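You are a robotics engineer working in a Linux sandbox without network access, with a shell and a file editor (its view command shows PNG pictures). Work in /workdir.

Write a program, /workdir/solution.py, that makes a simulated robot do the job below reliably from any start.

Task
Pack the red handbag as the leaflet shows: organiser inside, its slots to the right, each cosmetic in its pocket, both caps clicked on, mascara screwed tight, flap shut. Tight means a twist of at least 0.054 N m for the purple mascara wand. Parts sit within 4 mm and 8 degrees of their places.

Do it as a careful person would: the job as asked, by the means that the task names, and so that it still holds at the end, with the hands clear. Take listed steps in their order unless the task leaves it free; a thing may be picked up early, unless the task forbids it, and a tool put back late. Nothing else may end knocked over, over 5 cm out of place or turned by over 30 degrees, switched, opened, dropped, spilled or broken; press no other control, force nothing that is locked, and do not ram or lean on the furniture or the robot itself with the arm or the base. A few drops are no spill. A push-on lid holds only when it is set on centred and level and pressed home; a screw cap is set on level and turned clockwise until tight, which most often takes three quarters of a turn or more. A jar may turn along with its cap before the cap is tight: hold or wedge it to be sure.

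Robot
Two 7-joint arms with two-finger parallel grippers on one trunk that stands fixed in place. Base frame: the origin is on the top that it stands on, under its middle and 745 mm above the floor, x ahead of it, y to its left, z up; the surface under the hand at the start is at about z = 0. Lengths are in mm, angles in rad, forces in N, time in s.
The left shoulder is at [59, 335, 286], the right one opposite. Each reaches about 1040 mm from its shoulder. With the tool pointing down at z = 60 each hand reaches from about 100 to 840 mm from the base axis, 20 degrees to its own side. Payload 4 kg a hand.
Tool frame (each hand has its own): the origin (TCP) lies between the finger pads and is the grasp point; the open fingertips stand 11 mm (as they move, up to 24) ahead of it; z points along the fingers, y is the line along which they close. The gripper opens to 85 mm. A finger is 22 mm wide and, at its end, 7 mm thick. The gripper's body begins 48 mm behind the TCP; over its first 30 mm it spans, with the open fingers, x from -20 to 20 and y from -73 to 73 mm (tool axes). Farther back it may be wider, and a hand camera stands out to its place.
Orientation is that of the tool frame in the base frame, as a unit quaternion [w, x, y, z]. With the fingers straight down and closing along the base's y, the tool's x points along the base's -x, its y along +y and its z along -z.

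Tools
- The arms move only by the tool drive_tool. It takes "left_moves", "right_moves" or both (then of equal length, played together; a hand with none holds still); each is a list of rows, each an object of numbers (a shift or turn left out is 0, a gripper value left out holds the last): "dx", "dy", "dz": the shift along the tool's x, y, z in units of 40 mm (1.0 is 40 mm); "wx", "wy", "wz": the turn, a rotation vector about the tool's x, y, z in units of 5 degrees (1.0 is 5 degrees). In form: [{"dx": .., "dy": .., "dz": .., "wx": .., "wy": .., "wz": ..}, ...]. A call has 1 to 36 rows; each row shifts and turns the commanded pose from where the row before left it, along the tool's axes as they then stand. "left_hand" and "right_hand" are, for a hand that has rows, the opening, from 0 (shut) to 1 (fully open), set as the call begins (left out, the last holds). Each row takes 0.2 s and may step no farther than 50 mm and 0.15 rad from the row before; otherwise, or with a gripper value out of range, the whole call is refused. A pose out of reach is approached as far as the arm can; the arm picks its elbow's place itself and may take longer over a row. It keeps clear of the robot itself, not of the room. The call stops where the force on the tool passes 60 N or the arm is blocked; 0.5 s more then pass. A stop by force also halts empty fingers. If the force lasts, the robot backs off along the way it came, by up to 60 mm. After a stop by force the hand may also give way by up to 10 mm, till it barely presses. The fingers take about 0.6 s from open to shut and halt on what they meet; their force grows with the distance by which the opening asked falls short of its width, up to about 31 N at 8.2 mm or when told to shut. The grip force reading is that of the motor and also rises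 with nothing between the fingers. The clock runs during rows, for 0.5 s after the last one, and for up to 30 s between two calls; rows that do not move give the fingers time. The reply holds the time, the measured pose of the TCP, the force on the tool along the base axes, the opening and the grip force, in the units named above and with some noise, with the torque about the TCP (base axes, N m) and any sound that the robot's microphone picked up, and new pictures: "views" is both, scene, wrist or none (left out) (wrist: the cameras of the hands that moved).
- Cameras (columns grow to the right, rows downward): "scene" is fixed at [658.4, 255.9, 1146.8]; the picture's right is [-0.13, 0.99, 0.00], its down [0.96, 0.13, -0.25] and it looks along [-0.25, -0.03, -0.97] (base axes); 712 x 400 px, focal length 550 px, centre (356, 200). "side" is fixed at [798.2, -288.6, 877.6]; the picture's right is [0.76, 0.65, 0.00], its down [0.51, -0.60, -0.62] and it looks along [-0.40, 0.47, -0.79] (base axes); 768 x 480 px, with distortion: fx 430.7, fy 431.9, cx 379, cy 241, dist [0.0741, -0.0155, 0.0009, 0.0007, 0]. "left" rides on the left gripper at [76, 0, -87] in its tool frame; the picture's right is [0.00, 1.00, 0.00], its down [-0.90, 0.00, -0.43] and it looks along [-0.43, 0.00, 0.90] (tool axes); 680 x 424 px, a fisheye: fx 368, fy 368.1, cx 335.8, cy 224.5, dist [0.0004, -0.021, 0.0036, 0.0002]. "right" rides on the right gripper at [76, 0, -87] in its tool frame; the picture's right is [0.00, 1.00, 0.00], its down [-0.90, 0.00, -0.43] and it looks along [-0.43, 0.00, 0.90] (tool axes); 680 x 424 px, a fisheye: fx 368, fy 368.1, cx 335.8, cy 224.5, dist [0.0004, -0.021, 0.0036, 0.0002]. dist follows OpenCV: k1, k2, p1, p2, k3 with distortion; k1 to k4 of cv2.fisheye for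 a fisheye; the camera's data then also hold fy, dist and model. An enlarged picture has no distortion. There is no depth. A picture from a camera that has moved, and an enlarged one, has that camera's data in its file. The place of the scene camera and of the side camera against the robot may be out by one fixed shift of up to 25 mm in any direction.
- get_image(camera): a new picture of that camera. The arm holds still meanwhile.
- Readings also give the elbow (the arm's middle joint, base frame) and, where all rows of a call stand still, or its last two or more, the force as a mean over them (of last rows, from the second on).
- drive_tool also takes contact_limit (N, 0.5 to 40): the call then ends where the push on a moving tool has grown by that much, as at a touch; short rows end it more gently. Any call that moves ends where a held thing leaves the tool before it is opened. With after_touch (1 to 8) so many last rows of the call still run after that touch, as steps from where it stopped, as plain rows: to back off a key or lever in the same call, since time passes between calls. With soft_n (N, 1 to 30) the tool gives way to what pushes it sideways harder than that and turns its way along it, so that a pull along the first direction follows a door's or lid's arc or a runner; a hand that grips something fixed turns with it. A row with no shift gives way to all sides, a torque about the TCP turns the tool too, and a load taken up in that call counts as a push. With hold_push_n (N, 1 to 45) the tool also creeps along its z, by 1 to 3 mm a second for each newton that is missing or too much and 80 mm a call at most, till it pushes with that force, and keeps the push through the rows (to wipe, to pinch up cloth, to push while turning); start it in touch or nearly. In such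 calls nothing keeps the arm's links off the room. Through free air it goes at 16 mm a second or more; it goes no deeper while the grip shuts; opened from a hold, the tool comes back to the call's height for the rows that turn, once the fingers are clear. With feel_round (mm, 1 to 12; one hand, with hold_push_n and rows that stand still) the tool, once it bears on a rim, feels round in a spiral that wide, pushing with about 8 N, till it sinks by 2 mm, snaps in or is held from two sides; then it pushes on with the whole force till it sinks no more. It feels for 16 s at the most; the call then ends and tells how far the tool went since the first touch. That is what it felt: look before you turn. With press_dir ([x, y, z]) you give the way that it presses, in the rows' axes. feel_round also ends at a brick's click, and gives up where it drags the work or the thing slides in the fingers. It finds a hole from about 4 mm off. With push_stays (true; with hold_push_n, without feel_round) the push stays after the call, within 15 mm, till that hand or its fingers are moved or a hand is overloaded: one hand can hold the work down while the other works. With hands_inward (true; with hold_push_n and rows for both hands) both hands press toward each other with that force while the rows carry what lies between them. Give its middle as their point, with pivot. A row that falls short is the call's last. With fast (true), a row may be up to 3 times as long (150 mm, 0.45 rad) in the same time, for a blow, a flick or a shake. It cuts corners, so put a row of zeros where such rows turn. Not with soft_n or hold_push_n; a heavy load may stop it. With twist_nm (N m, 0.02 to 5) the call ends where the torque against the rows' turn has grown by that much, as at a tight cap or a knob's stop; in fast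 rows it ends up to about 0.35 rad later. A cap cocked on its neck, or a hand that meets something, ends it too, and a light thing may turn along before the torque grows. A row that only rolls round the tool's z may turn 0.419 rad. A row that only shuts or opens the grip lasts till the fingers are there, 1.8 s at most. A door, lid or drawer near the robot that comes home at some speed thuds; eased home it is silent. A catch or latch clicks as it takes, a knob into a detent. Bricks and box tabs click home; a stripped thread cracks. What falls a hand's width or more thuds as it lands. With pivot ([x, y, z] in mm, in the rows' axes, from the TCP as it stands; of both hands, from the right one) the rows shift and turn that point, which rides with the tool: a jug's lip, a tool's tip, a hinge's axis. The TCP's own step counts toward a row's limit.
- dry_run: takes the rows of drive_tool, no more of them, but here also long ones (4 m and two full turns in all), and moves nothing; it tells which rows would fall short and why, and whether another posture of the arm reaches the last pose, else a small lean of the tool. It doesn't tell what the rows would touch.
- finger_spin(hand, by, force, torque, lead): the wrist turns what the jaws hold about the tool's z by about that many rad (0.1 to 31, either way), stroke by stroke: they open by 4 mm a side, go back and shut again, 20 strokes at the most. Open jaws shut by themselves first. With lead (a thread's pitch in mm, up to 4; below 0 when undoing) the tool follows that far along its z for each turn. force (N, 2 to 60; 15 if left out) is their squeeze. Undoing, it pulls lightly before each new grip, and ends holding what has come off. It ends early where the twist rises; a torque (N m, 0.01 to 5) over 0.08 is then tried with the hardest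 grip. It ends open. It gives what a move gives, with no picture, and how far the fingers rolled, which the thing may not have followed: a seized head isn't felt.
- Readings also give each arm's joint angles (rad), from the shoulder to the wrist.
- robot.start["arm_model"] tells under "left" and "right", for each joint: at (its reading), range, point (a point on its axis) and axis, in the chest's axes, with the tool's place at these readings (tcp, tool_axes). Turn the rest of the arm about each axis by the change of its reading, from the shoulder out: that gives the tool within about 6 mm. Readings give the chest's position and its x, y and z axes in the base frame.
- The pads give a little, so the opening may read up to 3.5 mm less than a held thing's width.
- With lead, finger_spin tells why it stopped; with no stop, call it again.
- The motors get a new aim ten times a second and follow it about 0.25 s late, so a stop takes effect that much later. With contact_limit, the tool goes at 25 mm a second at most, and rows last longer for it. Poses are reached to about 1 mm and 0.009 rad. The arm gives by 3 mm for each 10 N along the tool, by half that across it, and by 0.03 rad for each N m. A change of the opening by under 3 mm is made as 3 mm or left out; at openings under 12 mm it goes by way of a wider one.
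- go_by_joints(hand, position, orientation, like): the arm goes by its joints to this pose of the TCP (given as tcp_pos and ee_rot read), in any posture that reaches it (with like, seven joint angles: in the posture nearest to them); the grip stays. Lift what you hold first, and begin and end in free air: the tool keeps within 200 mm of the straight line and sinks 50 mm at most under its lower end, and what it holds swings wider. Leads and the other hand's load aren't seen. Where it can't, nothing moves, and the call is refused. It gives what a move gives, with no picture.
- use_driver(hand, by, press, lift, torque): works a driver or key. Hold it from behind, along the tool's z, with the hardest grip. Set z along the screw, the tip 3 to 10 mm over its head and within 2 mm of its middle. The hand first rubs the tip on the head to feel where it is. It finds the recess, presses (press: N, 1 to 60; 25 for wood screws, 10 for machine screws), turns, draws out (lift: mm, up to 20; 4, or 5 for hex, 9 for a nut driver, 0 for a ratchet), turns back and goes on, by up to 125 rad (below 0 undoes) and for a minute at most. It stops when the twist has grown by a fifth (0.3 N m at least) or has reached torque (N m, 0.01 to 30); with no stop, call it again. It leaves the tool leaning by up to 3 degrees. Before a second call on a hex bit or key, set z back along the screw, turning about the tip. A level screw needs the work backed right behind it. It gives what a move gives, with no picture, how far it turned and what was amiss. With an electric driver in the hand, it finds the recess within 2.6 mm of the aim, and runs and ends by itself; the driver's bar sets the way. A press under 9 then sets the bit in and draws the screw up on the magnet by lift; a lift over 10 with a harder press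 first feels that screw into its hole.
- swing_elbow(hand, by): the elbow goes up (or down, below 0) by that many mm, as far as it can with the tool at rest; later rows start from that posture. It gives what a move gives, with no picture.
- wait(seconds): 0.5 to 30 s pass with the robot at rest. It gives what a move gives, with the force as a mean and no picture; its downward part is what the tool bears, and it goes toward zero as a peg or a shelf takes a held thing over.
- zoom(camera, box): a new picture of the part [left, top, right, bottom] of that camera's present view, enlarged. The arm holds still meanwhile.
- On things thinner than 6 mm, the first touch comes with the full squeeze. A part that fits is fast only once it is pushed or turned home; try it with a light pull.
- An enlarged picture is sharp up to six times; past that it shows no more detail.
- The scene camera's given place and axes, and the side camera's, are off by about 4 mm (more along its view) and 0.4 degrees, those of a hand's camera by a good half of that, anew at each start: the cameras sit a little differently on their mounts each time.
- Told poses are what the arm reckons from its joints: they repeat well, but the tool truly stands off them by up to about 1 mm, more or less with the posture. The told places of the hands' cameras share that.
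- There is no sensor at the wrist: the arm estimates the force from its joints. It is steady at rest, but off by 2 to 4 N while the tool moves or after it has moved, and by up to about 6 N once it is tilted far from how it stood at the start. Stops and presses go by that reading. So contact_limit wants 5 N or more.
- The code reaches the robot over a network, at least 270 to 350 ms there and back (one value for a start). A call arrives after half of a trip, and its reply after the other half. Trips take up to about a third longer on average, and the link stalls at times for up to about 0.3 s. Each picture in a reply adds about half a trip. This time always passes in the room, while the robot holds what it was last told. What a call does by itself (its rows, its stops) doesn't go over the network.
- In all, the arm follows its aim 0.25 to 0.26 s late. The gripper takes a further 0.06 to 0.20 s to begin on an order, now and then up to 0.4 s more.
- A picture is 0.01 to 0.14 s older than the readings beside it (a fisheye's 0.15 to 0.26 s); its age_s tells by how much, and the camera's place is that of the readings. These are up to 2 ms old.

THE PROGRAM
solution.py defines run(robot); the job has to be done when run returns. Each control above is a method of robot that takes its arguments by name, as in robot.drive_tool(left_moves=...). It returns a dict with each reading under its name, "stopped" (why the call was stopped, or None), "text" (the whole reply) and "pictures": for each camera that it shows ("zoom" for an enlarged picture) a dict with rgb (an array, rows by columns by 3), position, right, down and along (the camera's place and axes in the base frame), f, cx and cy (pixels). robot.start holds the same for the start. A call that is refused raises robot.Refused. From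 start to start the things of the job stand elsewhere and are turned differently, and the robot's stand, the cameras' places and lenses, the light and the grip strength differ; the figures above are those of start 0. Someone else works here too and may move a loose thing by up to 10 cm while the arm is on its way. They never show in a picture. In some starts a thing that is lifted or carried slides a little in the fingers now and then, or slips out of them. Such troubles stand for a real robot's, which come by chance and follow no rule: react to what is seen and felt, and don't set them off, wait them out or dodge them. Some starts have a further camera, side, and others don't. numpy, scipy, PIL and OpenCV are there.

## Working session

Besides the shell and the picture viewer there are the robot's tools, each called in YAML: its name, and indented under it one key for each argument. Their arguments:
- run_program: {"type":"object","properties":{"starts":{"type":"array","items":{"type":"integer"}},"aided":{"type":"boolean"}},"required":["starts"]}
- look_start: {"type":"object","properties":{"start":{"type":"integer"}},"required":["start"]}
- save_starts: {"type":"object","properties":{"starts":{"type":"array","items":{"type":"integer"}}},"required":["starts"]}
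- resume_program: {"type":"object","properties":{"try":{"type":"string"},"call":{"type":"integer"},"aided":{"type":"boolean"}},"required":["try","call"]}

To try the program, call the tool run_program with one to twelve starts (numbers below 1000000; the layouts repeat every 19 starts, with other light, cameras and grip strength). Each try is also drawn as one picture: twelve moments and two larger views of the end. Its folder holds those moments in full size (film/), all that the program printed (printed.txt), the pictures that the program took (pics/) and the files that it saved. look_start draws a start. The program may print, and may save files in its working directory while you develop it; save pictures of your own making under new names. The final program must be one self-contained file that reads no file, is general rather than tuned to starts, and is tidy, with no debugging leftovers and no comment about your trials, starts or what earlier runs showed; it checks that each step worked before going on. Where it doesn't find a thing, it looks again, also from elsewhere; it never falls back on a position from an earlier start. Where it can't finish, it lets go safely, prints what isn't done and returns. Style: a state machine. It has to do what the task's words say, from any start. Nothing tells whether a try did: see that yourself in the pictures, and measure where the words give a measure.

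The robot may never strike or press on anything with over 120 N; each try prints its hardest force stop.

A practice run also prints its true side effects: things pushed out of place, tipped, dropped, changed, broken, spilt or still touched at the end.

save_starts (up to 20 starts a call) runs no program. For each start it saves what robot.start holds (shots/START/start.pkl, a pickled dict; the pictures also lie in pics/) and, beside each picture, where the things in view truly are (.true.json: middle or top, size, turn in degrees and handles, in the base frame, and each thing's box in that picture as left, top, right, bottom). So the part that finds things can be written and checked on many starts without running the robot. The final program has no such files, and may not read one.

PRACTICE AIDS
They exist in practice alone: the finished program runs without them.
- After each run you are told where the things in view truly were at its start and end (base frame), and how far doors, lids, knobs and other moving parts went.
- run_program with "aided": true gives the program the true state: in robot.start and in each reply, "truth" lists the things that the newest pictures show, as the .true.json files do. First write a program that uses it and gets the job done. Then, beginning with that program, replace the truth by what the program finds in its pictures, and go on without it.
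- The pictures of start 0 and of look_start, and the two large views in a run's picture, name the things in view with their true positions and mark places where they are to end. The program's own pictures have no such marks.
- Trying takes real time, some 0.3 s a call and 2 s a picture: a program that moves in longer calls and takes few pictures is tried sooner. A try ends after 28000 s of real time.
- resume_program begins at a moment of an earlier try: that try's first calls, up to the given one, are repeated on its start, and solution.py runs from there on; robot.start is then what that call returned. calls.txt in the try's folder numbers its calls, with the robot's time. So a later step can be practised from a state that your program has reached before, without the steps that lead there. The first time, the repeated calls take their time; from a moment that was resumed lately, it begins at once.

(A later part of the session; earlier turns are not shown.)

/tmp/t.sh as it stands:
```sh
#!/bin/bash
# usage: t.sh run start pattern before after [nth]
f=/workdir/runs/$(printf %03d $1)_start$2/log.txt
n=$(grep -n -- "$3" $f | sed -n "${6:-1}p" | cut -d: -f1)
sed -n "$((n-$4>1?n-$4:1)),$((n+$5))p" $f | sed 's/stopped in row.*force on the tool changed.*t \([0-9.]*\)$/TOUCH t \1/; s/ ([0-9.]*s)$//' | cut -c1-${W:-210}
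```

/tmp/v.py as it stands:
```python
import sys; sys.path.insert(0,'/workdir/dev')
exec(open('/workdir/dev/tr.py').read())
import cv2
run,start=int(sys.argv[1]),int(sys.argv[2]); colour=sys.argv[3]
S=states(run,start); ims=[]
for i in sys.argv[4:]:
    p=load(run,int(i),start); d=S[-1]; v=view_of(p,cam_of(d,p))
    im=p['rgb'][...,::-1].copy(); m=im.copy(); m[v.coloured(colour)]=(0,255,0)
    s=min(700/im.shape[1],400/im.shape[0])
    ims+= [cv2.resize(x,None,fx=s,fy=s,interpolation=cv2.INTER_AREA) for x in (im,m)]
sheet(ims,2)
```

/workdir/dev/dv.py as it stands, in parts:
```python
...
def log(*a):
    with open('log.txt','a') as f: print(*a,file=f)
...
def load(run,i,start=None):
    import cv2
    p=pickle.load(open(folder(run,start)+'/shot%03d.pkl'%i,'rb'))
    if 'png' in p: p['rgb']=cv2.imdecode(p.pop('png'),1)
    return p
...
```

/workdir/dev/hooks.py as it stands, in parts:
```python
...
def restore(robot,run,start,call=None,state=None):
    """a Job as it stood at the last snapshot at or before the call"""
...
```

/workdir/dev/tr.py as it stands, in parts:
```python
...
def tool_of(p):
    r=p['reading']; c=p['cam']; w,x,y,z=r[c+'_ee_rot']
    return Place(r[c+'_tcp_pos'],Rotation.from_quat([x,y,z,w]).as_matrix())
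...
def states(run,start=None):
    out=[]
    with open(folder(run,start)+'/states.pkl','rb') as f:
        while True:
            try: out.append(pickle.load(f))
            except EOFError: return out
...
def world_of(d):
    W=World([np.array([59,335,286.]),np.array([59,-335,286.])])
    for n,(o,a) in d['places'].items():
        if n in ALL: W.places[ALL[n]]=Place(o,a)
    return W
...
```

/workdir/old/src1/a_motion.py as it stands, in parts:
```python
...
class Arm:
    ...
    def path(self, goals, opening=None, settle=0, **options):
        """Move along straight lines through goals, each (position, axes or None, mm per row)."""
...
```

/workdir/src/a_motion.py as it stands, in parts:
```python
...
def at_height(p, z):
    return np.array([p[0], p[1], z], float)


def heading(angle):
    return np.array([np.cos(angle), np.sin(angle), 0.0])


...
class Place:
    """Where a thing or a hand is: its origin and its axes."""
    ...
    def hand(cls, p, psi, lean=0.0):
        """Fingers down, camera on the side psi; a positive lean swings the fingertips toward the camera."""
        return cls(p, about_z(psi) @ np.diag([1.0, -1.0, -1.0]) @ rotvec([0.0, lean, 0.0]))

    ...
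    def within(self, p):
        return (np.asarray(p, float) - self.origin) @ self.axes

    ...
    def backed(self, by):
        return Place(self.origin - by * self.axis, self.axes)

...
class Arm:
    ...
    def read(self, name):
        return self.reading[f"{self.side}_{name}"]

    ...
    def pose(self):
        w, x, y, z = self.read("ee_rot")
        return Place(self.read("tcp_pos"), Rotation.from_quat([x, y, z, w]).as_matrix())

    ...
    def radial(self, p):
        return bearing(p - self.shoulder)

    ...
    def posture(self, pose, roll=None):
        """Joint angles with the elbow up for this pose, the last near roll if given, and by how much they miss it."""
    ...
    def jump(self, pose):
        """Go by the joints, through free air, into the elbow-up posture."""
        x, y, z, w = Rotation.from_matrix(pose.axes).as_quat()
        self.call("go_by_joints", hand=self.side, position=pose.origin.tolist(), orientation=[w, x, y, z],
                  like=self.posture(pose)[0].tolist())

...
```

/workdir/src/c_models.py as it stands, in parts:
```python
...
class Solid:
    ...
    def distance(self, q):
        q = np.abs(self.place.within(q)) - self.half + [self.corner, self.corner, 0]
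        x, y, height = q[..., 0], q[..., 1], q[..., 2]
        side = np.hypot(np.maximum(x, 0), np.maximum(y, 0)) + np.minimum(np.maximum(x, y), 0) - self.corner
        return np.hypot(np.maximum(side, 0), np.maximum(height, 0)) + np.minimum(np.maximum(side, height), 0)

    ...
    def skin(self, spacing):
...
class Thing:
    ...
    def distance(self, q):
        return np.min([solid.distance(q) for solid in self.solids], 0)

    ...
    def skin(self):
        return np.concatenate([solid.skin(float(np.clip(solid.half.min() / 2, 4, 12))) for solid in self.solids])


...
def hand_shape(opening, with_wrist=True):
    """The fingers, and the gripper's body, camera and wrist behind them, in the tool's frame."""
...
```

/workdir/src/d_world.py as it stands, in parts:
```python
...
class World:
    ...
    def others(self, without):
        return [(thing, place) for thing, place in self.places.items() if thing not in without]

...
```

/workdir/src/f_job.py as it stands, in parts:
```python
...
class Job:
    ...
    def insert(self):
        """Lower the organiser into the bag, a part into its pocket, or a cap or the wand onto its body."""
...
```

```bash
cd /workdir && W=200 /tmp/t.sh 45 80 "shot 12 " 6 60 | grep -v "drive\|swing"; echo; W=200 /tmp/t.sh 48 103 "shot 22 " 6 30 | grep -v "drive\|swing"
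```

```text
    refit perfume [362.4 137.9  50. ] -1.6 share 0.12 moved [0.9 1.4 0. ] TRUE [352.0, 137.0, 50.0] 88.0 t0 ov009
!! TROUBLE the perfume is no longer where it was
== RECOVER perfume call 42 t 100.7
== FIND perfume call 43 t 103.0
 #45 shot 12 left 
    search perfume -> perfume [352.5 136.5  62. ] 0.0 0.75 TRUE [352.0, 137.0, 50.0] 88.0 t0
 #47 shot 13 left 
 #49 shot 14 left 
    search perfume -> perfume [352.7 137.3  62. ] 0.0 0.68 TRUE [352.0, 137.0, 50.0] 88.0 t0
    refit perfume [352.6 137.3  62. ] 0.0 share 0.25 moved [-0.2 -0.   0. ] TRUE [352.0, 137.0, 50.0] 88.0 t0 ov010
== GRASP perfume call 49 t 112.6
    plan perfume left cost 0.03 direct True tcp [353. 137.  90.] psi -77 axis [ 0.  0. -1.] open 37 out 1 landing None
 #52 shot 15 left 
    refit perfume [352.5 135.9  62. ] 0.0 share 0.36 moved [-0.1 -1.4  0. ] TRUE [352.0, 137.0, 50.0] 88.0 t0 ov011
    borne_out perfume 0.74
== INSERT perfume call 56 t 127.5
 #60 shot 16 left 
    hold perfume shift [ 0.1 -0.3 10.3] turn [ 0.3  0.  -0. ] share 0.63 agree 0.56 SLID true-old(tool) [-1.3 -0.1 11.6] tilt 1 ov012
    refit organiser [345.  327.3  78. ] -1.8 share 0.91 moved [-0.8  0.6  0. ] TRUE [345.0, 327.0, 78.0] 88.0 t0 ov013
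 #62 shot 17 left 
    hold perfume shift [0.3 0.  0.1] turn [ 0.1 -0.  -0. ] share 0.55 agree 0.61  true-old(tool) [-0.9  0.4  1.9] tilt 1 ov014
    refit organiser [345.  327.1  78. ] -1.9 share 0.81 moved [-0.  -0.2  0. ] TRUE [345.0, 327.0, 78.0] 88.0 t0 ov015
    NEAR flap 1
== CHECK perfume call 67 t 144.3
 #70 shot 18 left 
    refit organiser [345.  328.1  78. ] -1.9 share 0.94 moved [0.  0.9 0. ] TRUE [345.0, 328.0, 78.0] 88.0 t0 ov016
    borne_out perfume 0.50
== CHOOSE perfume call 70 t 147.4
== GRASP mascara call 70 t 147.4
    plan mascara left cost 0.03 direct True tcp [360.  67.  80.] psi 73 axis [ 0.  0. -1.] open 30 out 1 landing None
 #73 shot 19 left 
    refit mascara [360.1  66.   41. ] -1.6 share 0.00 moved [ 0.5 -0.6  0. ] TRUE [350.0, 67.0, 41.0] 88.0 t0 ov017
!! TROUBLE the mascara is no longer where it was
== RECOVER mascara call 73 t 156.1
== FIND mascara call 74 t 158.5
 #76 shot 20 left 
    search mascara -> mascara [349.9  67.1  53. ] 0.0 0.89 TRUE [350.0, 67.0, 41.0] 88.0 t0
 #78 shot 21 left 
 #80 shot 22 left 
    search mascara -> mascara [479.7  99.2  53. ] 0.0 0.80 TRUE [350.0, 67.0, 41.0] 88.0 t0

 #92 shot 21 left 
    search handbag -> handbag [295.5 313.5 120.6] -4.1 0.95 TRUE [343.0, 310.0, 80.0] 86.0 t0
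    refit organiser [345.6 309.1  78. ] -3.9 share 0.93 moved [1.4 0.  0. ] TRUE [344.0, 310.0, 78.0] 86.0 t0 ov046
== FIND mascara call 92 t 179.9
 #94 shot 22 left 
    search mascara -> mascara [345.7 120.2  53. ] 0.0 0.86 TRUE [345.0, 121.0, 41.0] 79.0 t0
 #96 shot 23 left 
 #98 shot 24 left 
    search mascara -> mascara [346.3 121.9  53. ] 0.0 0.59 TRUE [345.0, 121.0, 41.0] 79.0 t0
    refit mascara [345.6 121.   53. ] 0.0 share 0.47 moved [-0.7 -1.   0. ] TRUE [345.0, 121.0, 41.0] 79.0 t0 ov047
    hollowness mascara (np.float32(-0.01233387), np.float64(62.0)) ov048
    hollowness mascara (np.float32(0.032248855), np.float64(62.0)) ov049
== GRASP mascara call 98 t 190.4
    plan mascara left cost 5.05 direct False tcp [350. 115.  91.] psi -49 axis [-0.2   0.23 -0.95] open 30 out 1 landing mascara [436.3 604.1  33.3] LY -53
 #101 shot 25 left 
    refit mascara [344.5 120.7  53. ] 180.0 share 0.53 moved [-1.1 -0.3  0. ] TRUE [345.0, 121.0, 41.0] 79.0 t0 ov050
    borne_out mascara 0.78
== SET_DOWN mascara call 105 t 221.1
    ELBOW sim [228. 646. 508.] [-1.07  1.01  0.36  1.41 -1.09  1.9   2.67] real [-1.211, 0.986, 0.087, 1.405, -0.96, 1.763, 2.58]
 #109 shot 26 left 
    hold mascara shift [ 0.1 -0.1 17.3] turn [-0.2  0.1  0.1] share 0.54 agree 0.84 SLID true-old(tool) [ 3.3 -0.  10.9] tilt 90 ov051
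```

```bash
cd /workdir && grep -n "TROUBLE\|CHAOS" runs/049_start4/log.txt | cut -c1-120 | head -12; W=260 /tmp/t.sh 49 4 "organiser is not between" 14 26
```

```text
75:!! TROUBLE the organiser is not between the fingers
103:CHAOS dropped organiser share 0.02
202:CHAOS dropped mascara share 0.10
234:!! TROUBLE the left hand was held up on its way
261:!! TROUBLE the left hand was held up on its way
570:CHAOS dropped mascara wand share 0.20
749:CHAOS dropped blusher compact share 0.31
768:!! TROUBLE the blusher compact is not where it seemed to be
786:!! TROUBLE the blusher compact is not where it seemed to be
801:!! TROUBLE the blusher compact is not where it seemed to be
813:!! TROUBLE no hand can get at the blusher compact
828:!! TROUBLE the blusher compact is not where it seemed to be
    refit serum [413.7 526.8  68.5] -1.8 share 0.72 moved [0.4 1.1 0. ] TRUE [410.0, 525.0, 69.0] 88.0 t0 ov021
    refit blusher compact [304.1 628.7  40. ] -1.8 share 0.00 moved [0. 0. 0.] TRUE [303.0, 629.0, 40.0] 88.0 t0 ov022
    refit blusher compact [303.6 623.4  40. ] -6.3 share 0.52 moved [-0.3 -1.2  0. ] TRUE [303.0, 629.0, 40.0] 88.0 t0 ov023
    refit blusher compact [304.1 628.7  40. ] -1.8 share 0.00 moved [0. 0. 0.] TRUE [303.0, 629.0, 40.0] 88.0 t0 ov024
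== CHOOSE organiser call 17 t 44.7
== GRASP organiser call 17 t 44.7
    plan organiser left cost 0.00 direct True tcp [231.  73. 118.] psi -2 axis [ 0.  0. -1.] open 22 out 1 landing None
 #18 drive l 21 {'left_hand': 0.26} [231.7, 72.8, 189.0] F [1.2, 0.2, 0.0] op 21.9 E [100, 273, 701]   t 52.2
 #19 shot 8 left 
    refit organiser [231.2  73.3  72. ] -2.2 share 0.96 moved [-0.   0.3  0. ] TRUE [230.0, 73.0, 72.0] 88.0 t0 ov025
 #20 drive l 4  [230.6, 73.5, 147.8] F [0.6, 0.1, 1.0] op 21.9 E [118, 247, 694]   t 54.5
 #21 drive l 9 {'contact_limit': 6.0} [231.6, 73.2, 118.5] F [1.3, 1.4, 0.0] op 21.9 E [129, 220, 686]   t 57.1
 #22 drive l 1 {'left_hand': 0.0} [231.4, 73.3, 118.3] F [1.1, 1.4, 0.0] op 0.0 E [129, 220, 686]   t 58.6
 #23 drive l 1 {'left_hand': 0.21} [231.4, 73.4, 118.3] F [1.2, 1.4, 0.0] op 18.0 E [129, 220, 686]   t 59.9
!! TROUBLE the organiser is not between the fingers
== RECOVER organiser call 23 t 59.9
 #24 drive l 5  [231.5, 73.7, 173.9] F [0.3, 0.5, -0.8] op 18.0 E [104, 264, 699]   t 61.7
== FIND organiser call 24 t 61.7
 #25 drive l 2  [231.9, 73.5, 189.2] F [0.9, -0.5, -1.0] op 18.0 E [98, 274, 701]   t 63.0
 #26 drive l 5 {'left_hand': 1.0} [184.9, 75.0, 334.1] F [0.4, 0.7, 0.0] op 84.8 E [51, 381, 703]   t 64.9
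 #27 shot 9 left 
    search organiser -> organiser [291.4  78.3  72. ] -5.0 0.85 TRUE [289.0, 79.0, 72.0] 85.0 t0
 #28 drive l 9 {'left_hand': 1.0} [340.4, 168.9, 223.9] F [0.5, 0.9, 0.0] op 84.8 E [105, 292, 702]   t 68.8
 #29 shot 10 left 
 #30 drive l 11 {'left_hand': 1.0} [156.2, -17.9, 198.3] F [0.7, 0.5, -0.4] op 84.8 E [68, 301, 706]   t 72.8
 #31 shot 11 left 
    search organiser -> organiser [291.8  77.6  72. ] -5.2 0.89 TRUE [289.0, 79.0, 72.0] 85.0 t0
    refit organiser [291.8  77.6  72. ] -5.2 share 0.55 moved [-0.  0.  0.] TRUE [289.0, 79.0, 72.0] 85.0 t0 ov026
== GRASP organiser call 31 t 72.8
    plan organiser left cost 0.90 direct True tcp [292.  78. 118.] psi -5 axis [ 0.  0. -1.] open 22 out 1 landing None
 #32 drive l 9 {'left_hand': 0.26} [292.8, 77.8, 189.8] F [-0.2, 1.2, 0.2] op 21.9 E [122, 256, 695]   t 77.4
 #33 shot 12 left 
    refit organiser [290.4  79.2  72. ] -5.2 share 0.95 moved [-1.4  1.6  0. ] TRUE [289.0, 79.0, 72.0] 85.0 t0 ov027
 #34 drive l 4  [289.5, 79.0, 147.5] F [0.3, 0.2, 0.0] op 21.9 E [141, 233, 687]   t 79.7
 #35 drive l 9 {'contact_limit': 6.0} [290.9, 79.2, 117.9] F [0.1, 0.6, 0.7] op 21.9 E [157, 214, 679]   t 82.3
 #36 drive l 1 {'left_hand': 0.0} [291.4, 79.0, 118.3] F [1.3, 0.9, 1.1] op 8.0 E [159, 214, 678]   t 83.6
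    NEAR flap 6
 #37 drive l 8  [289.9, 80.1, 245.6] F [0.2, 1.3, -1.7] op 8.0 E [102, 285, 702]   t 86.0
    NEAR flap 3
 #38 drive l 2  [295.1, 92.0, 245.2] F [-0.5, 0.9, -0.6] op 8.0 E [100, 290, 703]   t 87.3
 #39 drive l 1 {'left_hand': 0.39} [295.3, 91.9, 245.2] F [-0.5, 0.7, 0.9] op 33.2 E [100, 290, 703]   t 88.7
```

```bash
cd /workdir && W=330 /tmp/t.sh 49 4 "held up" 24 36
```

```text
    refit organiser [344.8 328.1  78. ] -2.4 share 0.92 moved [-0.5 -0.3  0. ] TRUE [345.0, 328.0, 78.0] 88.0 t0 ov041
== FIND mascara call 106 t 220.4
 #107 drive l 9 {'left_hand': 1.0} [325.5, 116.2, 334.3] F [1.1, 1.3, 0.5] op 85.2 E [52, 344, 706]   t 224.3
 #108 shot 26 left 
    search mascara -> mascara [349.1 109.9  30. ] LY 73 0.86 TRUE [348.0, 109.0, 30.0] 164.0 t90
 #109 drive l 9 {'left_hand': 1.0} [385.4, 282.9, 180.3] F [1.4, 0.4, 0.2] op 85.2 E [144, 320, 698]   t 227.9
 #110 drive l 2  [386.7, 281.6, 155.4] F [0.0, 0.9, 1.1] op 84.8 E [176, 318, 690]   t 229.2
 #111 shot 27 left 
 #112 drive l 2  [386.9, 281.2, 180.4] F [1.1, 0.5, 0.9] op 85.2 E [143, 320, 698]   t 231.1
 #113 drive l 11 {'left_hand': 1.0} [297.0, 28.2, 183.1] F [1.2, 0.6, 0.8] op 85.2 E [114, 202, 683]   t 234.3
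 #114 shot 28 left 
    search mascara -> mascara [348.1 109.7  30. ] LY 73 0.91 TRUE [348.0, 109.0, 30.0] 164.0 t90
    refit mascara [348.2 109.6  30. ] LY 73 share 0.41 moved [ 0.3 -0.2  0. ] TRUE [348.0, 109.0, 30.0] 164.0 t90 ov042
    hollowness mascara (np.float32(0.33600777), np.float64(62.0)) ov043
    hollowness mascara (np.float32(0.018970847), np.float64(0.0)) ov044
== GRASP mascara call 114 t 234.3
    plan mascara left cost 3.74 direct False tcp [354. 115.  52.] psi -107 axis [-0.28 -0.41 -0.87] open 30 out 1 landing mascara [423.4 625.9  53. ] 17.8
 #115 drive l 2  [297.7, 28.5, 187.9] F [1.1, 1.1, 0.0] op 85.2 E [113, 205, 684]   t 241.5
 #116 drive l 7 {'left_hand': 0.35} [374.0, 144.1, 194.0] F [0.0, 0.7, 0.3] op 29.6 E [230, 320, 671]   t 243.9
    ELBOW sim [224. 269. 669.] [ 0.39  0.42  0.33  1.89 -0.61  1.22  2.07] real [0.091, 0.417, -0.082, 1.874, -0.471, 1.131, 1.913]
 #117 drive l 3  [372.7, 143.3, 113.1] F [1.1, 0.8, 1.7] op 29.6 E [288, 320, 639]   t 245.3
 #118 shot 29 left 
    refit mascara [348.9 108.9  30. ] LY 73 share 0.86 moved [ 0.5 -0.6  0. ] TRUE [348.0, 109.0, 30.0] 164.0 t90 ov045
 #119 drive l 3  [365.7, 130.0, 85.7] F [-0.7, 0.1, 1.1] op 29.6 E [306, 313, 627] stopped in row 3 (left hand): the force on the tool passed its limit at 60 N (the readings are from after the stop); the commanded pose is now the measured one stopped in row 3 (left hand): the force on the tool passed its limit at 60 N (the readi
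!! TROUBLE the left hand was held up on its way
== RECOVER mascara call 119 t 247.3
 #120 drive l 7  [377.6, 146.6, 178.8] F [-1.1, 0.0, -0.1] op 29.6 E [243, 325, 665]   t 249.6
== FIND mascara call 120 t 249.6
 #121 drive l 2  [377.4, 146.8, 193.2] F [0.0, 1.0, -0.2] op 29.6 E [234, 326, 669]   t 250.9
 #122 drive l 5 {'left_hand': 1.0} [361.9, 120.2, 334.7] F [-0.6, 0.6, 0.7] op 85.2 E [125, 323, 701]   t 252.8
 #123 shot 30 left 
    search mascara -> mascara [348.5 110.   30. ] LY 73 0.86 TRUE [348.0, 109.0, 30.0] 164.0 t90
 #124 drive l 10 {'left_hand': 1.0} [385.1, 283.4, 179.7] F [1.3, 0.1, 1.1] op 85.2 E [135, 358, 699]   t 256.6
 #125 drive l 2  [386.5, 282.4, 156.3] F [0.2, 1.2, 2.2] op 85.2 E [164, 365, 692]   t 257.9
 #126 shot 31 left 
 #127 drive l 2  [387.0, 282.8, 180.7] F [0.8, 0.1, 1.1] op 85.2 E [138, 356, 699]   t 259.8
 #128 drive l 11 {'left_hand': 1.0} [300.8, 27.5, 181.3] F [1.4, 0.9, 1.0] op 85.2 E [159, 232, 683]   t 263.2
 #129 shot 32 left 
    search mascara -> mascara [348.6 109.8  30. ] LY 73 0.87 TRUE [348.0, 109.0, 30.0] 164.0 t90
    refit mascara [348.6 109.7  30. ] LY 73 share 0.36 moved [ 0.1 -0.1  0. ] TRUE [348.0, 109.0, 30.0] 164.0 t90 ov046
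    hollowness mascara (np.float32(0.38459295), np.float64(62.0)) ov047
    hollowness mascara (np.float32(0.016047359), np.float64(0.0)) ov048
== GRASP mascara call 129 t 263.2
    plan mascara left cost 4.61 direct False tcp [354. 115.  52.] psi -107 axis [-0.28 -0.41 -0.87] open 30 out 1 landing mascara [423.4 625.9  53. ] 17.8
 #130 drive l 2  [300.7, 28.1, 188.6] F [0.4, 1.6, -0.1] op 85.2 E [156, 236, 685]   t 272.4
 #131 drive l 7 {'left_hand': 0.35} [373.8, 143.2, 193.8] F [-0.3, 1.2, 0.3] op 30.4 E [245, 388, 659]   t 274.8
    ELBOW sim [233. 332. 670.] [ 0.02  0.43 -0.17  1.87 -0.45  1.11  1.89] real [-0.271, 0.487, -0.59, 1.866, -0.257, 1.044, 1.684]
 #132 drive l 3  [374.6, 144.3, 113.2] F [-0.3, 0.9, 1.9] op 30.4 E [302, 395, 624]   t 276.2
 #133 shot 33 left 
    refit mascara [348.8 109.2  30. ] LY 74 share 0.81 moved [ 0.3 -0.5  0. ] TRUE [348.0, 109.0, 30.0] 164.0 t90 ov049
 #134 drive l 4  [366.0, 130.8, 86.1] F [0.0, -0.4, 2.2] op 30.4 E [323, 389, 609] stopped in row 4 (left hand): the force on the tool passed its limit at 60 N (the readings are from after the stop); the commanded pose is now the measured one stopped in row 4 (left hand): the force on the tool passed its limit at 60 N (the readi
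!! TROUBLE the left hand was held up on its way
== RECOVER mascara call 134 t 278.4
 #135 drive l 7  [377.7, 147.1, 178.2] F [0.0, 0.8, 0.2] op 30.4 E [259, 394, 651]   t 280.7
== FIND mascara call 135 t 280.7
 #136 drive l 2  [376.9, 147.5, 193.7] F [-0.4, 1.1, 0.7] op 30.4 E [248, 393, 657]   t 282.0
 #137 drive l 5 {'left_hand': 1.0} [362.0, 120.2, 334.7] F [1.0, 0.6, 0.6] op 84.8 E [139, 354, 699]   t 283.9
 #138 shot 34 left 
    search mascara -> mascara [348.3 109.8  30. ] LY 73 0.86 TRUE [348.0, 109.0, 30.0] 164.0 t90
 #139 drive l 10 {'left_hand': 1.0} [385.0, 282.1, 180.0] F [0.7, -0.4, 0.7] op 84.8 E [122, 396, 697]   t 287.8
 #140 drive l 2  [386.9, 283.0, 156.4] F [0.4, 0.1, -0.2] op 84.8 E [144, 416, 689]   t 289.0
```

```bash
cd /workdir && grep "#119 \|#134 " runs/049_start4/log.txt | cut -c1-900 | sed 's/.*(the readings/(/' ; cat > /tmp/q.py <<'E'
import sys; sys.path.insert(0,'/workdir/dev')
exec(open('/workdir/dev/tr.py').read())
d=[x for x in states(49,4) if x['call']==114][-1]; W=world_of(d)
p=load(49,29,4); pose=tool_of(p); print(pose.origin,pose.axes)
for back in (0,20,31,40,50,60,70):
    q=pose.backed(-back); pts=q.out(hand_shape(30).skin); out=[]
    for th,pl in W.others([]):
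        dist=th.distance(pl.within(pts))
        if dist.min()<40: out.append((th.name,round(dist.min()),hand_shape(30).skin[dist.argmin()].round().tolist()))
    print(back,q.origin.round(),out)
for t in p['truth']: print(t['name'],t['centre'],t.get('size'))
E
python3 /tmp/q.py; ls runs/049_start4/film; python3 /tmp/v.py 49 4 purple 26 29
```

```text
( are from after the stop); the commanded pose is now the measured one t 247.3
( are from after the stop); the commanded pose is now the measured one t 278.4
[372.7 143.3 113.1] [[-0.17 -0.94 -0.29]
 [-0.87  0.28 -0.41]
 [ 0.46  0.18 -0.87]]
0 [373. 143. 113.] [('handbag', 20, [-20.0, 52.0, -47.0])]
20 [367. 135.  96.] [('handbag', 9, [-56.0, 14.0, -84.0]), ('mascara', 36, [-11.0, -17.0, 23.0])]
31 [364. 131.  86.] [('work board', 36, [-11.0, -20.0, 23.0]), ('perfume cap', 39, [-8.0, -28.0, 16.0]), ('handbag', 2, [-52.0, 18.0, -84.0]), ('mascara', 27, [-11.0, -17.0, 23.0])]
40 [361. 127.  78.] [('work board', 28, [-11.0, -20.0, 23.0]), ('mascara wand', 37, [16.0, -56.0, -29.0]), ('perfume cap', 33, [-14.0, -44.0, -17.0]), ('handbag', 1, [-52.0, 18.0, -90.0]), ('mascara', 20, [-11.0, -17.0, 23.0])]
50 [358. 123.  70.] [('work board', 19, [-11.0, -20.0, 23.0]), ('mascara wand', 34, [20.0, -62.0, -47.0]), ('perfume cap', 27, [-14.0, -44.0, -17.0]), ('wand stand', 39, [12.0, -59.0, -29.0]), ('handbag', 2, [-52.0, 18.0, -97.0]), ('mascara', 13, [-8.0, -15.0, 23.0])]
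60 [356. 119.  61.] [('work board', 11, [-11.0, -20.0, 23.0]), ('mascara wand', 30, [20.0, -62.0, -47.0]), ('perfume cap', 21, [-16.0, -56.0, -29.0]), ('wand stand', 34, [12.0, -59.0, -29.0]), ('handbag', 1, [-52.0, 18.0, -109.0]), ('mascara', 8, [-8.0, -15.0, 23.0])]
70 [353. 115.  52.] [('work board', 2, [-11.0, -20.0, 23.0]), ('mascara wand', 27, [20.0, -62.0, -47.0]), ('perfume cap', 15, [-16.0, -56.0, -29.0]), ('wand stand', 31, [12.0, -59.0, -29.0]), ('handbag', 1, [-52.0, 18.0, -122.0]), ('mascara', 6, [-4.0, -15.0, 23.0])]
red handbag [343.0, 328.0, 80.0] [250.0, 90.0, 115.0]
beige organiser [345.0, 328.0, 78.0] [232.0, 66.0, 100.0]
gold lipstick [546.0, 50.0, 9.0] [19.0, 19.0, 71.0]
purple mascara [348.0, 109.0, 30.0] [16.0, 16.0, 62.0]
teal perfume spray [343.0, 296.0, 75.0] [23.0, 23.0, 80.0]
orange serum bottle [410.0, 525.0, 69.0] [28.0, 28.0, 93.0]
pink highlighter carton [301.0, 549.0, 46.0] [16.0, 46.0, 72.0]
black blusher compact [303.0, 629.0, 40.0] [12.0, 44.0, 60.0]
gold lipstick cap [530.0, -73.0, 10.0] [19.0, 19.0, 42.0]
purple mascara wand [430.0, 64.0, 70.0] [16.0, 16.0, 83.0]
teal perfume cap [432.0, 134.0, 35.0] [23.0, 23.0, 26.0]
steel wand stand [430.0, 64.0, 49.0] [44.0, 44.0, 54.0]
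white work board [333.0, 328.0, 11.0] [760.0, 320.0, 22.0]
red handbag flap [233.0, 332.0, 163.0] None
00_0s.png
01_37s.png
02_80s.png
03_135s.png
04_194s.png
05_272s.png
06_377s.png
07_526s.png
08_683s.png
09_842s.png
10_985s.png
11_1103s.png
```

View /workdir/my/a.png

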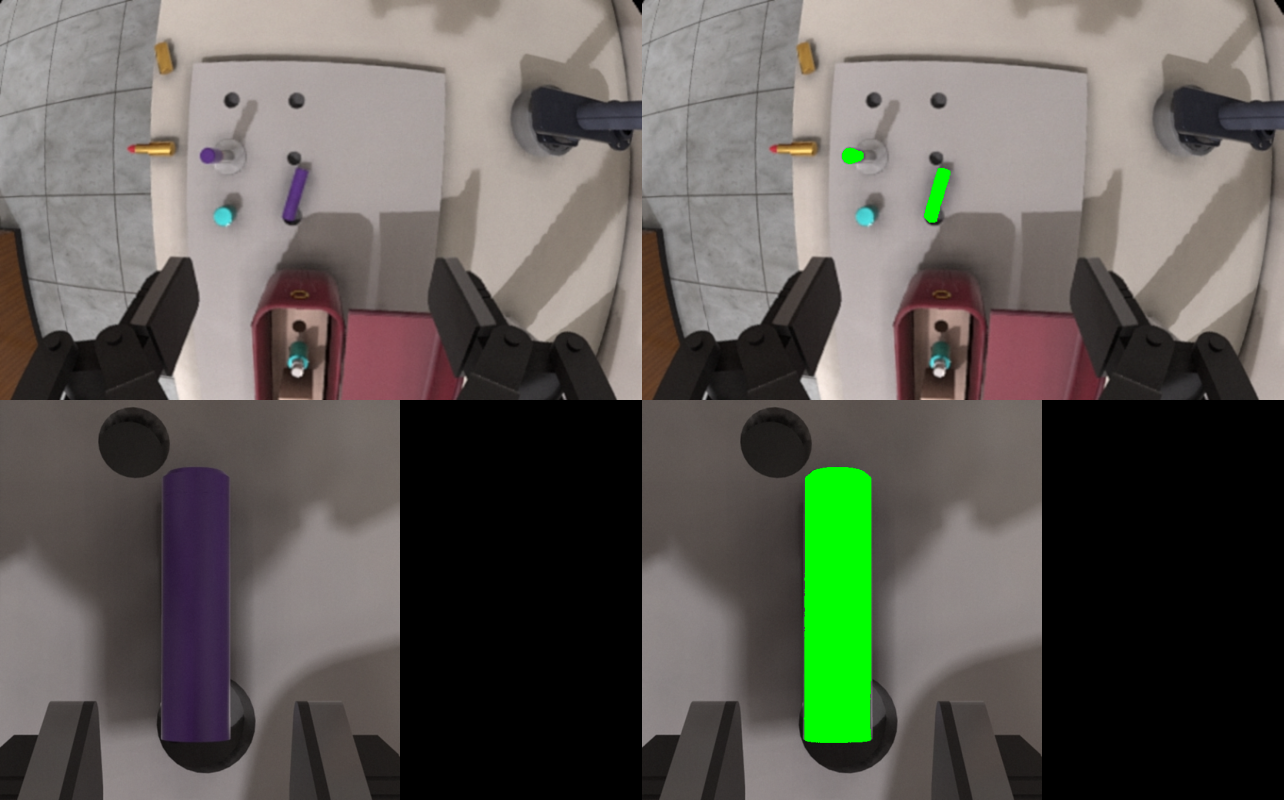

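```bash
cd /workdir && cat /tmp/mc.py; python3 /tmp/mc.py 47 104 1 40 2>&1 | tail -12
```

```text
import sys,time
exec(open('/workdir/dev/tr.py').read())
run,start,seed,N=map(int,sys.argv[1:5])
class R:
    start=pickle.load(open(folder(run,start)+'/start.pkl','rb'))
    class Refused(Exception): pass
d=[x for x in states(run,start) if x['state']=='choose'][0]
rng=np.random.default_rng(seed)
for it in range(N):
    J=Job(R())
    for n in ('handbag','work board','wand stand','leaflet'): J.places[ALL[n]]=Place(*d['places'][n])
    J.face(J.places[BAG]); board=J.places[BOARD]
    k=(int(sys.argv[5]) if len(sys.argv)>5 else 1+it%9); th=ORDER[k]
    J.places[ORGANISER]=J.seat(ORGANISER); J.packed=list(ORDER[:k])
    for t in ORDER[1:]: J.places[t]=J.seat(t) if t in J.packed else board@Place(RESTS[t])
    rest=J.places.pop(th)
    while True:
        s=rng.uniform()**3
        p=rest.origin*(1-s)+J.seat(th).origin*s+rng.normal(0,35,3)
        P=[a for a in postures(th) if abs(a[2,2])<.5 and abs(a[2,0])<.5]; ax=about_z(rng.uniform(0,7))@P[0]
        if J.world.in_bag(p): continue
        pl=J.world.resting(th,ax,p,BOARD_TOP if J.world.inside_board(p)>0 else 0.)
        if min(J.world.clearances(pl.out(th.skin)+[0,0,.3],[],5.))>0: break
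    J.places[th]=pl; t0=time.time()
    g=J.planner.plan(th,pl); msg=''
    if g is None:
        u=J.planner.unblock(th,J.packed)
        if u:
            J.places[u.thing]=u.landing; g2=J.planner.plan(th,pl); msg='unblock %s -> %s'%(u.thing.name,g2 and round(g2.cost,1))
        else: msg='STUCK'
    q=J.places[BAG].within(pl.out(th.middle))
    print(th.name,q.round(),'LY',round(np.degrees(wrap(bearing(pl.axis)-board.yaw))),g and (g.hand.side[0],round(g.cost,1)),msg,'%.0fs'%(time.time()-t0),flush=True)
Traceback (most recent call last):
  File "/tmp/mc.py", line 20, in <module>
    P=[a for a in postures(th) if abs(a[2,2])<.5 and abs(a[2,0])<.5]; ax=about_z(rng.uniform(0,7))@P[0]
                                      ~^^^^^
TypeError: list indices must be integers or slices, not tuple
```

```bash
cd /workdir && W=300 /tmp/t.sh 49 109 "was refused" 22 40
```

```text
 #547 drive l 4  [406.8, 624.7, 99.3] F [0.8, -1.1, -1.6] op 15.6 E [191, 546, 623]   t 1063.7
 #548 shot 85 left 
    hold highlighter carton shift [-0.2 -0.2  0. ] turn [ 0.  -0.  -0.1] share 0.66 agree 0.74  true-old(tool) [ 1.3  0.2 -0.2] tilt 90 ov111
 #549 drive l 3  [406.7, 624.8, 76.0] F [0.9, -1.2, -0.1] op 15.6 E [200, 556, 612]   t 1066.0
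 #550 drive l 9 {'contact_limit': 6.0} [407.2, 625.7, 64.6] F [-0.5, -1.4, 1.1] op 15.6 E [205, 562, 606] TOUCH t 1068.6
 #551 drive l 1 {'left_hand': 0.32} [407.3, 625.7, 64.5] F [-0.2, -1.2, 0.3] op 27.2 E [205, 562, 606]   t 1069.8
 #552 drive l 5  [407.1, 625.6, 124.2] F [0.4, 1.4, -0.8] op 27.2 E [177, 541, 631]   t 1071.6
== GRASP highlighter carton call 552 t 1071.6
    plan highlighter carton left cost 2.30 direct False tcp [414. 632.  63.] psi 41 axis [-0.35 -0.31 -0.88] open 30 out 1 landing highlighter carton [410.9 629.1  58. ] -41.1
 #553 drive l 3  [407.4, 624.9, 188.7] F [-0.7, 0.1, -1.9] op 27.2 E [156, 515, 652]   t 1073.6
 #554 drive l 7 {'left_hand': 0.35} [438.6, 653.9, 189.9] F [0.4, -0.7, -1.7] op 30.4 E [277, 603, 522]   t 1075.8
 #555 drive l 3  [439.2, 654.2, 124.5] F [0.6, 0.1, 1.2] op 30.4 E [283, 614, 502]   t 1077.3
 #556 shot 86 left 
    refit highlighter carton [410.7 629.   45. ] LY 41 share 1.00 moved [-0.3  0.2  0. ] TRUE [413.0, 630.0, 45.0] 131.0 t90 ov112
 #557 drive l 4  [425.0, 640.8, 89.2] F [0.3, -0.7, -0.5] op 30.4 E [277, 621, 500]   t 1079.5
 #558 drive l 9 {'contact_limit': 6.0} [414.1, 630.9, 62.2] F [0.7, 0.3, 0.0] op 30.4 E [275, 624, 497]   t 1082.1
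 #559 drive l 1 {'left_hand': 0.0} [414.3, 631.1, 62.5] F [0.6, 0.5, 0.1] op 15.6 E [275, 624, 497]   t 1083.3
 #560 drive l 8  [413.5, 631.7, 190.8] F [-0.3, -0.3, -0.4] op 15.6 E [253, 592, 553]   t 1085.7
== SET_DOWN highlighter carton call 560 t 1085.7
 #561 drive l 2  [413.6, 631.8, 205.7] F [1.6, -2.1, 0.1] op 15.6 E [251, 590, 557]   t 1087.0
 #562 swing l 0 {'by': 300.0} [413.7, 631.6, 205.5] F [0.9, -1.6, 1.0] op 15.6 E [262, 574, 564]  left hand out of reach, approached as far as the arm can: row 1 t 1088.4
 #563 drive l 3  [413.6, 632.5, 270.1] F [1.0, -0.7, -0.2] op 15.6 E [252, 571, 573]   t 1089.8
!! TROUBLE go_by_joints was refused: it found no way there; nothing moved
== RECOVER highlighter carton call 563 t 1089.8
    plan highlighter carton left cost 0.05 direct True tcp [301. 111. 100.] psi 78 axis [ 0.  0. -1.] open 30 out 1 landing None
== SET_DOWN highlighter carton call 563 t 1089.8
 #564 drive l 21  [443.4, 265.2, 209.6] F [1.0, -1.4, 1.3] op 15.6 E [411, 344, 519]  left hand out of reach, approached as far as the arm can: row 12 (row 12: joint 1, 6 at its end (1 is at the shoulder); short by 24.0 mm and 0.087 rad) t 1094.1
 #565 swing l 0 {'by': 300.0} [443.4, 265.4, 209.5] F [1.1, -1.4, 1.2] op 15.6 E [410, 344, 519]  left hand out of reach, approached as far as the arm can: row 1 t 1095.3
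 #566 drive l 3  [442.1, 265.9, 219.6] F [-0.2, -2.6, 0.5] op 15.6 E [405, 341, 527]  left hand out of reach, approached as far as the arm can: row 1 (row 1: joint 1, 6 at its end (1 is at the shoulder); short by 21.0 mm and 0.0 rad) t 1096.3
!! TROUBLE go_by_joints was refused: it found no way there; nothing moved
== RECOVER highlighter carton call 566 t 1096.3
    plan highlighter carton left cost 0.22 direct True tcp [301. 111. 100.] psi 177 axis [ 0.  0. -1.] open 30 out 1 landing None
== SET_DOWN highlighter carton call 566 t 1096.3
 #567 swing l 0 {'by': 300.0} [442.2, 265.8, 219.4] F [-0.2, -2.5, 0.4] op 15.6 E [405, 341, 527]  left hand out of reach, approached as far as the arm can: row 1 t 1098.2
 #568 drive l 2  [440.7, 267.2, 228.7] F [0.5, -1.0, 0.3] op 15.6 E [398, 341, 537]  left hand out of reach, approached as far as the arm can: row 1 (row 1: joint 1, 6 at its end (1 is at the shoulder); short by 11.0 mm and 0.0 rad) t 1099.2
!! TROUBLE the left hand was held up on its way
== RECOVER highlighter carton call 568 t 1099.2
    plan highlighter carton left cost 0.00 direct True tcp [300.  31. 100.] psi -145 axis [ 0.  0. -1.] open 30 out 1 landing None
== SET_DOWN highlighter carton call 568 t 1099.2
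 #569 swing l 0 {'by': 300.0} [440.6, 267.1, 228.6] F [0.6, -1.0, 0.2] op 15.6 E [398, 341, 536]  left hand out of reach, approached as far as the arm can: row 1 t 1100.6
 #570 swing l 0 {'by': 300.0} [440.6, 267.1, 228.6] F [0.6, -1.0, 0.2] op 15.6 E [398, 341, 536]  left hand out of reach, approached as far as the arm can: row 1 t 1101.8
 #571 drive l 2  [439.7, 268.7, 238.1] F [0.9, -1.1, -0.5] op 15.6 E [390, 341, 548]  left hand out of reach, approached as far as the arm can: row 1 (row 1: joint 1, 6 at its end (1 is at the shoulder); short by 32.0 mm and 0.0 rad) t 1102.8
!! TROUBLE go_by_joints was refused: it found no way there; nothing moved
== RECOVER highlighter carton call 571 t 1102.8
    plan highlighter carton left cost 0.19 direct True tcp [270. 592. 100.] psi -86 axis [ 0.  0. -1.] open 30 out 1 landing None
== SET_DOWN highlighter carton call 571 t 1102.8
 #572 swing l 0 {'by': 300.0} [439.8, 268.7, 238.6] F [0.7, -1.5, -0.3] op 15.6 E [390, 341, 548]  left hand out of reach, approached as far as the arm can: row 1 t 1104.6
 #573 swing l 0 {'by': 300.0} [439.8, 268.7, 238.6] F [0.8, -1.5, -0.3] op 15.6 E [390, 341, 548]  left hand out of reach, approached as far as the arm can: row 1 t 1105.7
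 #574 drive l 3  [438.4, 269.8, 248.0] F [1.2, 0.0, 1.0] op 15.6 E [383, 341, 556]  left hand out of reach, approached as far as the arm can: row 1 (row 1: joint 1, 6 at its end (1 is at the shoulder); short by 22.0 mm and 0.0 rad) t 1106.8
!! TROUBLE go_by_joints was refused: it found no way there; nothing moved
== RECOVER highlighter carton call 574 t 1106.8
== SET_DOWN highlighter carton call 574 t 1106.8
 #575 drive l 11  [414.0, 632.0, 206.6] F [-0.6, -1.2, -0.1] op 15.6 E [215, 662, 493]   t 1110.5
 #576 swing l 0 {'by': 300.0} [414.6, 631.6, 207.0] F [1.2, -0.7, -1.6] op 15.6 E [282, 546, 571]  left hand out of reach, approached as far as the arm can: row 1 t 1113.4
 #577 drive l 4  [413.5, 631.1, 97.4] F [-0.2, 0.2, -1.2] op 15.6 E [271, 609, 520]   t 1115.0
    ELBOW sim [305. 569. 532.] [ 2.31 -0.95  2.98  1.17  0.12  1.52 -0.06] real [2.169, -0.988, 2.66, 1.189, 0.337, 1.541, -0.232]
 #578 shot 87 left 
    hold highlighter carton shift [-0.4  0.7 -0.2] turn [ 0.1 -0.3  0. ] share 1.00 agree 0.75  true-old(tool) [ 1.3  1.4 -0.8] tilt 90 ov113
 #579 drive l 3  [414.7, 631.9, 74.7] F [-1.7, -0.6, -0.5] op 15.6 E [269, 624, 503]   t 1117.2
 #580 drive l 10 {'contact_limit': 6.0} [414.0, 631.7, 62.7] F [-0.6, 0.8, -0.1] op 15.6 E [271, 627, 496] TOUCH t 1120.1
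 #581 drive l 1 {'left_hand': 0.32} [414.0, 631.6, 62.3] F [-0.5, 0.8, -1.0] op 27.2 E [271, 628, 496]   t 1121.3
 #582 drive l 4  [435.2, 649.9, 115.2] F [-1.6, -1.6, -1.1] op 27.2 E [277, 622, 499]   t 1122.9
== GRASP highlighter carton call 582 t 1122.9
```

```bash
cd /workdir && cat > /tmp/q.py <<'E'
import sys,re; sys.path.insert(0,'/workdir/dev')
from dv import *
for run in (45,47,48,49):
  for dd in sorted(glob.glob('/workdir/runs/%03d_start*'%run)):
    out=[]
    for f in sorted(glob.glob(dd+'/shot*.pkl')):
        p=pickle.load(open(f,'rb')); c=p['cam']
        if c in('left','right'): out.append(p['reading'][c+'_joint angles'])
    if not out: continue
    o=np.array(out); L=open(dd+'/log.txt').read()
    print(dd[-12:],len(o),'flipped',(abs(o[:,2])>1.6).sum(),'max q3 %.1f q1 %.1f min q2 %.2f'%(abs(o[:,2]).max(),abs(o[:,0]).max(),o[:,1].min()),'hops',len(re.findall('#\d+ go_by',L)),'refused',L.count('was refused'),'out of reach',len(re.findall(r'drive.*out of reach',L)))
print(np.array(pickle.load(open('/workdir/shots/0/start.pkl','rb'))['arm_model']['left']['range']))
E
python3 /tmp/q.py
```

```text
/045_start75 62 flipped 13 max q3 2.6 q1 2.5 min q2 -0.41 hops 1 refused 0 out of reach 0
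/045_start76 59 flipped 14 max q3 2.6 q1 2.5 min q2 -0.40 hops 1 refused 0 out of reach 0
/045_start77 55 flipped 0 max q3 1.0 q1 1.6 min q2 -0.35 hops 0 refused 0 out of reach 0
/045_start78 56 flipped 15 max q3 2.6 q1 2.5 min q2 -0.42 hops 1 refused 0 out of reach 0
/045_start79 51 flipped 14 max q3 2.8 q1 2.4 min q2 -0.43 hops 0 refused 0 out of reach 0
/045_start80 95 flipped 0 max q3 1.1 q1 1.7 min q2 -0.40 hops 1 refused 0 out of reach 0
/045_start81 59 flipped 14 max q3 2.6 q1 2.5 min q2 -0.41 hops 1 refused 0 out of reach 0
/045_start82 61 flipped 21 max q3 2.7 q1 2.2 min q2 -0.42 hops 0 refused 0 out of reach 0
/045_start83 62 flipped 22 max q3 2.8 q1 2.9 min q2 -1.21 hops 1 refused 0 out of reach 1
/045_start84 50 flipped 13 max q3 2.7 q1 2.4 min q2 -0.42 hops 0 refused 0 out of reach 0
/045_start85 56 flipped 8 max q3 2.4 q1 2.0 min q2 -0.43 hops 3 refused 0 out of reach 0
/045_start86 58 flipped 0 max q3 1.5 q1 1.8 min q2 -0.40 hops 1 refused 0 out of reach 0
047_start100 59 flipped 14 max q3 2.7 q1 2.5 min q2 -0.42 hops 1 refused 0 out of reach 0
047_start101 53 flipped 13 max q3 2.7 q1 2.4 min q2 -0.41 hops 0 refused 0 out of reach 0
047_start102 55 flipped 14 max q3 2.7 q1 2.5 min q2 -0.41 hops 1 refused 0 out of reach 0
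047_start103 51 flipped 14 max q3 2.7 q1 2.4 min q2 -0.44 hops 0 refused 0 out of reach 0
047_start104 56 flipped 13 max q3 2.9 q1 2.7 min q2 -0.42 hops 1 refused 0 out of reach 0
047_start105 54 flipped 0 max q3 1.4 q1 1.8 min q2 -0.41 hops 1 refused 0 out of reach 0
047_start106 50 flipped 15 max q3 2.7 q1 3.1 min q2 -0.47 hops 1 refused 0 out of reach 1
047_start107 57 flipped 13 max q3 2.6 q1 2.5 min q2 -0.42 hops 1 refused 0 out of reach 0
047_start108 63 flipped 13 max q3 2.6 q1 2.5 min q2 -0.40 hops 1 refused 0 out of reach 0
047_start109 35 flipped 0 max q3 1.0 q1 2.0 min q2 -0.31 hops 0 refused 0 out of reach 0
047_start110 55 flipped 7 max q3 2.3 q1 1.9 min q2 -0.41 hops 0 refused 0 out of reach 0
/047_start96 63 flipped 22 max q3 2.8 q1 2.4 min q2 -0.85 hops 0 refused 0 out of reach 0
s/048_start1 55 flipped 12 max q3 2.8 q1 2.4 min q2 -0.35 hops 0 refused 0 out of reach 0
048_start103 80 flipped 2 max q3 2.8 q1 2.2 min q2 -0.34 hops 0 refused 0 out of reach 0
048_start105 84 flipped 0 max q3 1.2 q1 1.8 min q2 -0.41 hops 1 refused 0 out of reach 0
048_start109 42 flipped 10 max q3 2.6 q1 2.2 min q2 -0.52 hops 0 refused 0 out of reach 0
s/048_start2 72 flipped 14 max q3 2.9 q1 2.5 min q2 -0.42 hops 1 refused 0 out of reach 0
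/048_start96 90 flipped 19 max q3 2.8 q1 2.5 min q2 -0.44 hops 1 refused 0 out of reach 0
049_start103 83 flipped 9 max q3 2.7 q1 2.1 min q2 -0.79 hops 1 refused 0 out of reach 0
049_start105 37 flipped 11 max q3 2.6 q1 2.5 min q2 -0.50 hops 3 refused 0 out of reach 0
049_start109 148 flipped 90 max q3 3.0 q1 2.8 min q2 -1.22 hops 0 refused 4 out of reach 5
s/049_start3 94 flipped 23 max q3 3.0 q1 2.3 min q2 -1.12 hops 1 refused 0 out of reach 0
s/049_start4 99 flipped 25 max q3 3.0 q1 2.5 min q2 -0.91 hops 0 refused 0 out of reach 0
/049_start96 83 flipped 32 max q3 3.0 q1 2.5 min q2 -0.94 hops 0 refused 0 out of reach 0
[[-3.05  3.05]
 [-2.2   2.2 ]
 [-3.05  3.05]
 [ 0.03  2.53]
 [-3.05  3.05]
 [-2.04  2.04]
 [-3.05  3.05]]/tmp/q.py:11: SyntaxWarning: invalid escape sequence '\d'
  print(dd[-12:],len(o),'flipped',(abs(o[:,2])>1.6).sum(),'max q3 %.1f q1 %.1f min q2 %.2f'%(abs(o[:,2]).max(),abs(o[:,0]).max(),o[:,1].min()),'hops',len(re.findall('#\d+ go_by',L)),'refused',L.count('was refused'),'out of reach',len(re.findall(r'drive.*out of reach',L)))
```

```bash
cd /workdir && cat > solution.py <<'E'
exec(open('/workdir/dev/hooks.py').read())
def run(robot):
    call=563
    J=restore(robot,49,109,call); h=J.hand
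    print(h.read('joint angles'),h.pose.origin,np.degrees(h.pose.psi),h.pose.axis)
    near=Place.hand(at_height(h.shoulder+380*heading(h.radial(h.pose.origin)),360.),h.pose.psi)
    print(h.posture(near))
    print(h.go(near),h.read('joint angles'),h.reading['t'])
    try:
        h.jump(near); print(h.read('joint angles'),h.reading['t'],h.reading['text'][-200:])
    except Trouble as e: print(e)
E
```

```text
(no output)
```

resume_program:
  try: "049_start109"
  call: 563
  aided: true

```text
start 109: the program ran to its end; ended at 1092 s after 2 calls; force stops 0; side effects: bag highlighter is still touched; picture: runs/050_start109/film.png
truly, at the start (base frame, mm): red handbag middle [376.0, 329.0, 80.0], turned 89.0 degrees; beige organiser middle [267.0, 73.0, 72.0], turned 89.0 degrees; gold lipstick middle [385.0, -1.0, 46.0], turned 89.0 degrees; purple mascara middle [387.0, 69.0, 41.0], turned 89.0 degrees; teal perfume spray middle [492.0, -70.0, 40.0], turned 2.0 degrees; orange serum bottle middle [439.0, 528.0, 69.0], turned 89.0 degrees; pink highlighter carton middle [329.0, 550.0, 46.0], turned 89.0 degrees; black blusher compact middle [330.0, 630.0, 40.0], turned 89.0 degrees; gold lipstick cap middle [465.0, -2.0, 31.0], turned 89.0 degrees; purple mascara wand middle [467.0, 68.0, 70.0], turned 89.0 degrees; teal perfume cap middle [468.0, 138.0, 35.0], turned 89.0 degrees; red handbag flap middle [266.0, 331.0, 163.0], turned to 172.0 degrees (shut 0.0, open 172.0); white work board middle [366.0, 329.0, 11.0], turned 89.0 degrees; steel wand stand middle [467.0, 68.0, 49.0], turned 89.0 degrees
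truly, at the end (base frame, mm): red handbag middle [376.0, 329.0, 80.0], turned 89.0 degrees; beige organiser middle [377.0, 329.0, 78.0], turned 89.0 degrees; gold lipstick middle [375.0, 233.0, 71.0], turned 136.0 degrees; purple mascara middle [376.0, 266.0, 66.0], turned 65.0 degrees; teal perfume spray middle [377.0, 298.0, 75.0], turned 6.0 degrees; orange serum bottle middle [439.0, 528.0, 69.0], turned 89.0 degrees; pink highlighter carton middle [357.0, 584.0, 343.0], turned 130.0 degrees; black blusher compact middle [378.0, 430.0, 65.0], turned 89.0 degrees; gold lipstick cap middle [375.0, 233.0, 90.0], turned 104.0 degrees; purple mascara wand middle [376.0, 266.0, 91.0], turned 117.0 degrees; teal perfume cap middle [377.0, 298.0, 109.0], turned -56.0 degrees; red handbag flap middle [266.0, 331.0, 163.0], turned to 172.0 degrees (shut 0.0, open 172.0); white work board middle [366.0, 329.0, 11.0], turned 89.0 degrees; handbag leaflet middle [14.0, 658.0, 133.0], turned 102.0 degrees
truly, parts that move: red handbag flap turns from 0 (shut) to 172 (open) degrees: 172 at the start, 172 to 172 on the way, 172 at the end
[2.189, -0.827, 2.618, 0.923, 0.297, 1.951, -0.178] [413.6 632.7 270.3] 40.481347120759075 [-0.36 -0.3  -0.88]
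(array([-0.72,  0.17, -0.01,  1.5 ,  0.  ,  1.47,  0.  ]), 0.03619479975629539)
True [1.876, -0.19, 2.527, 1.515, 0.11, 1.475, -0.054] 1091.7
go_by_joints was refused: it found no way there; nothing moved
```

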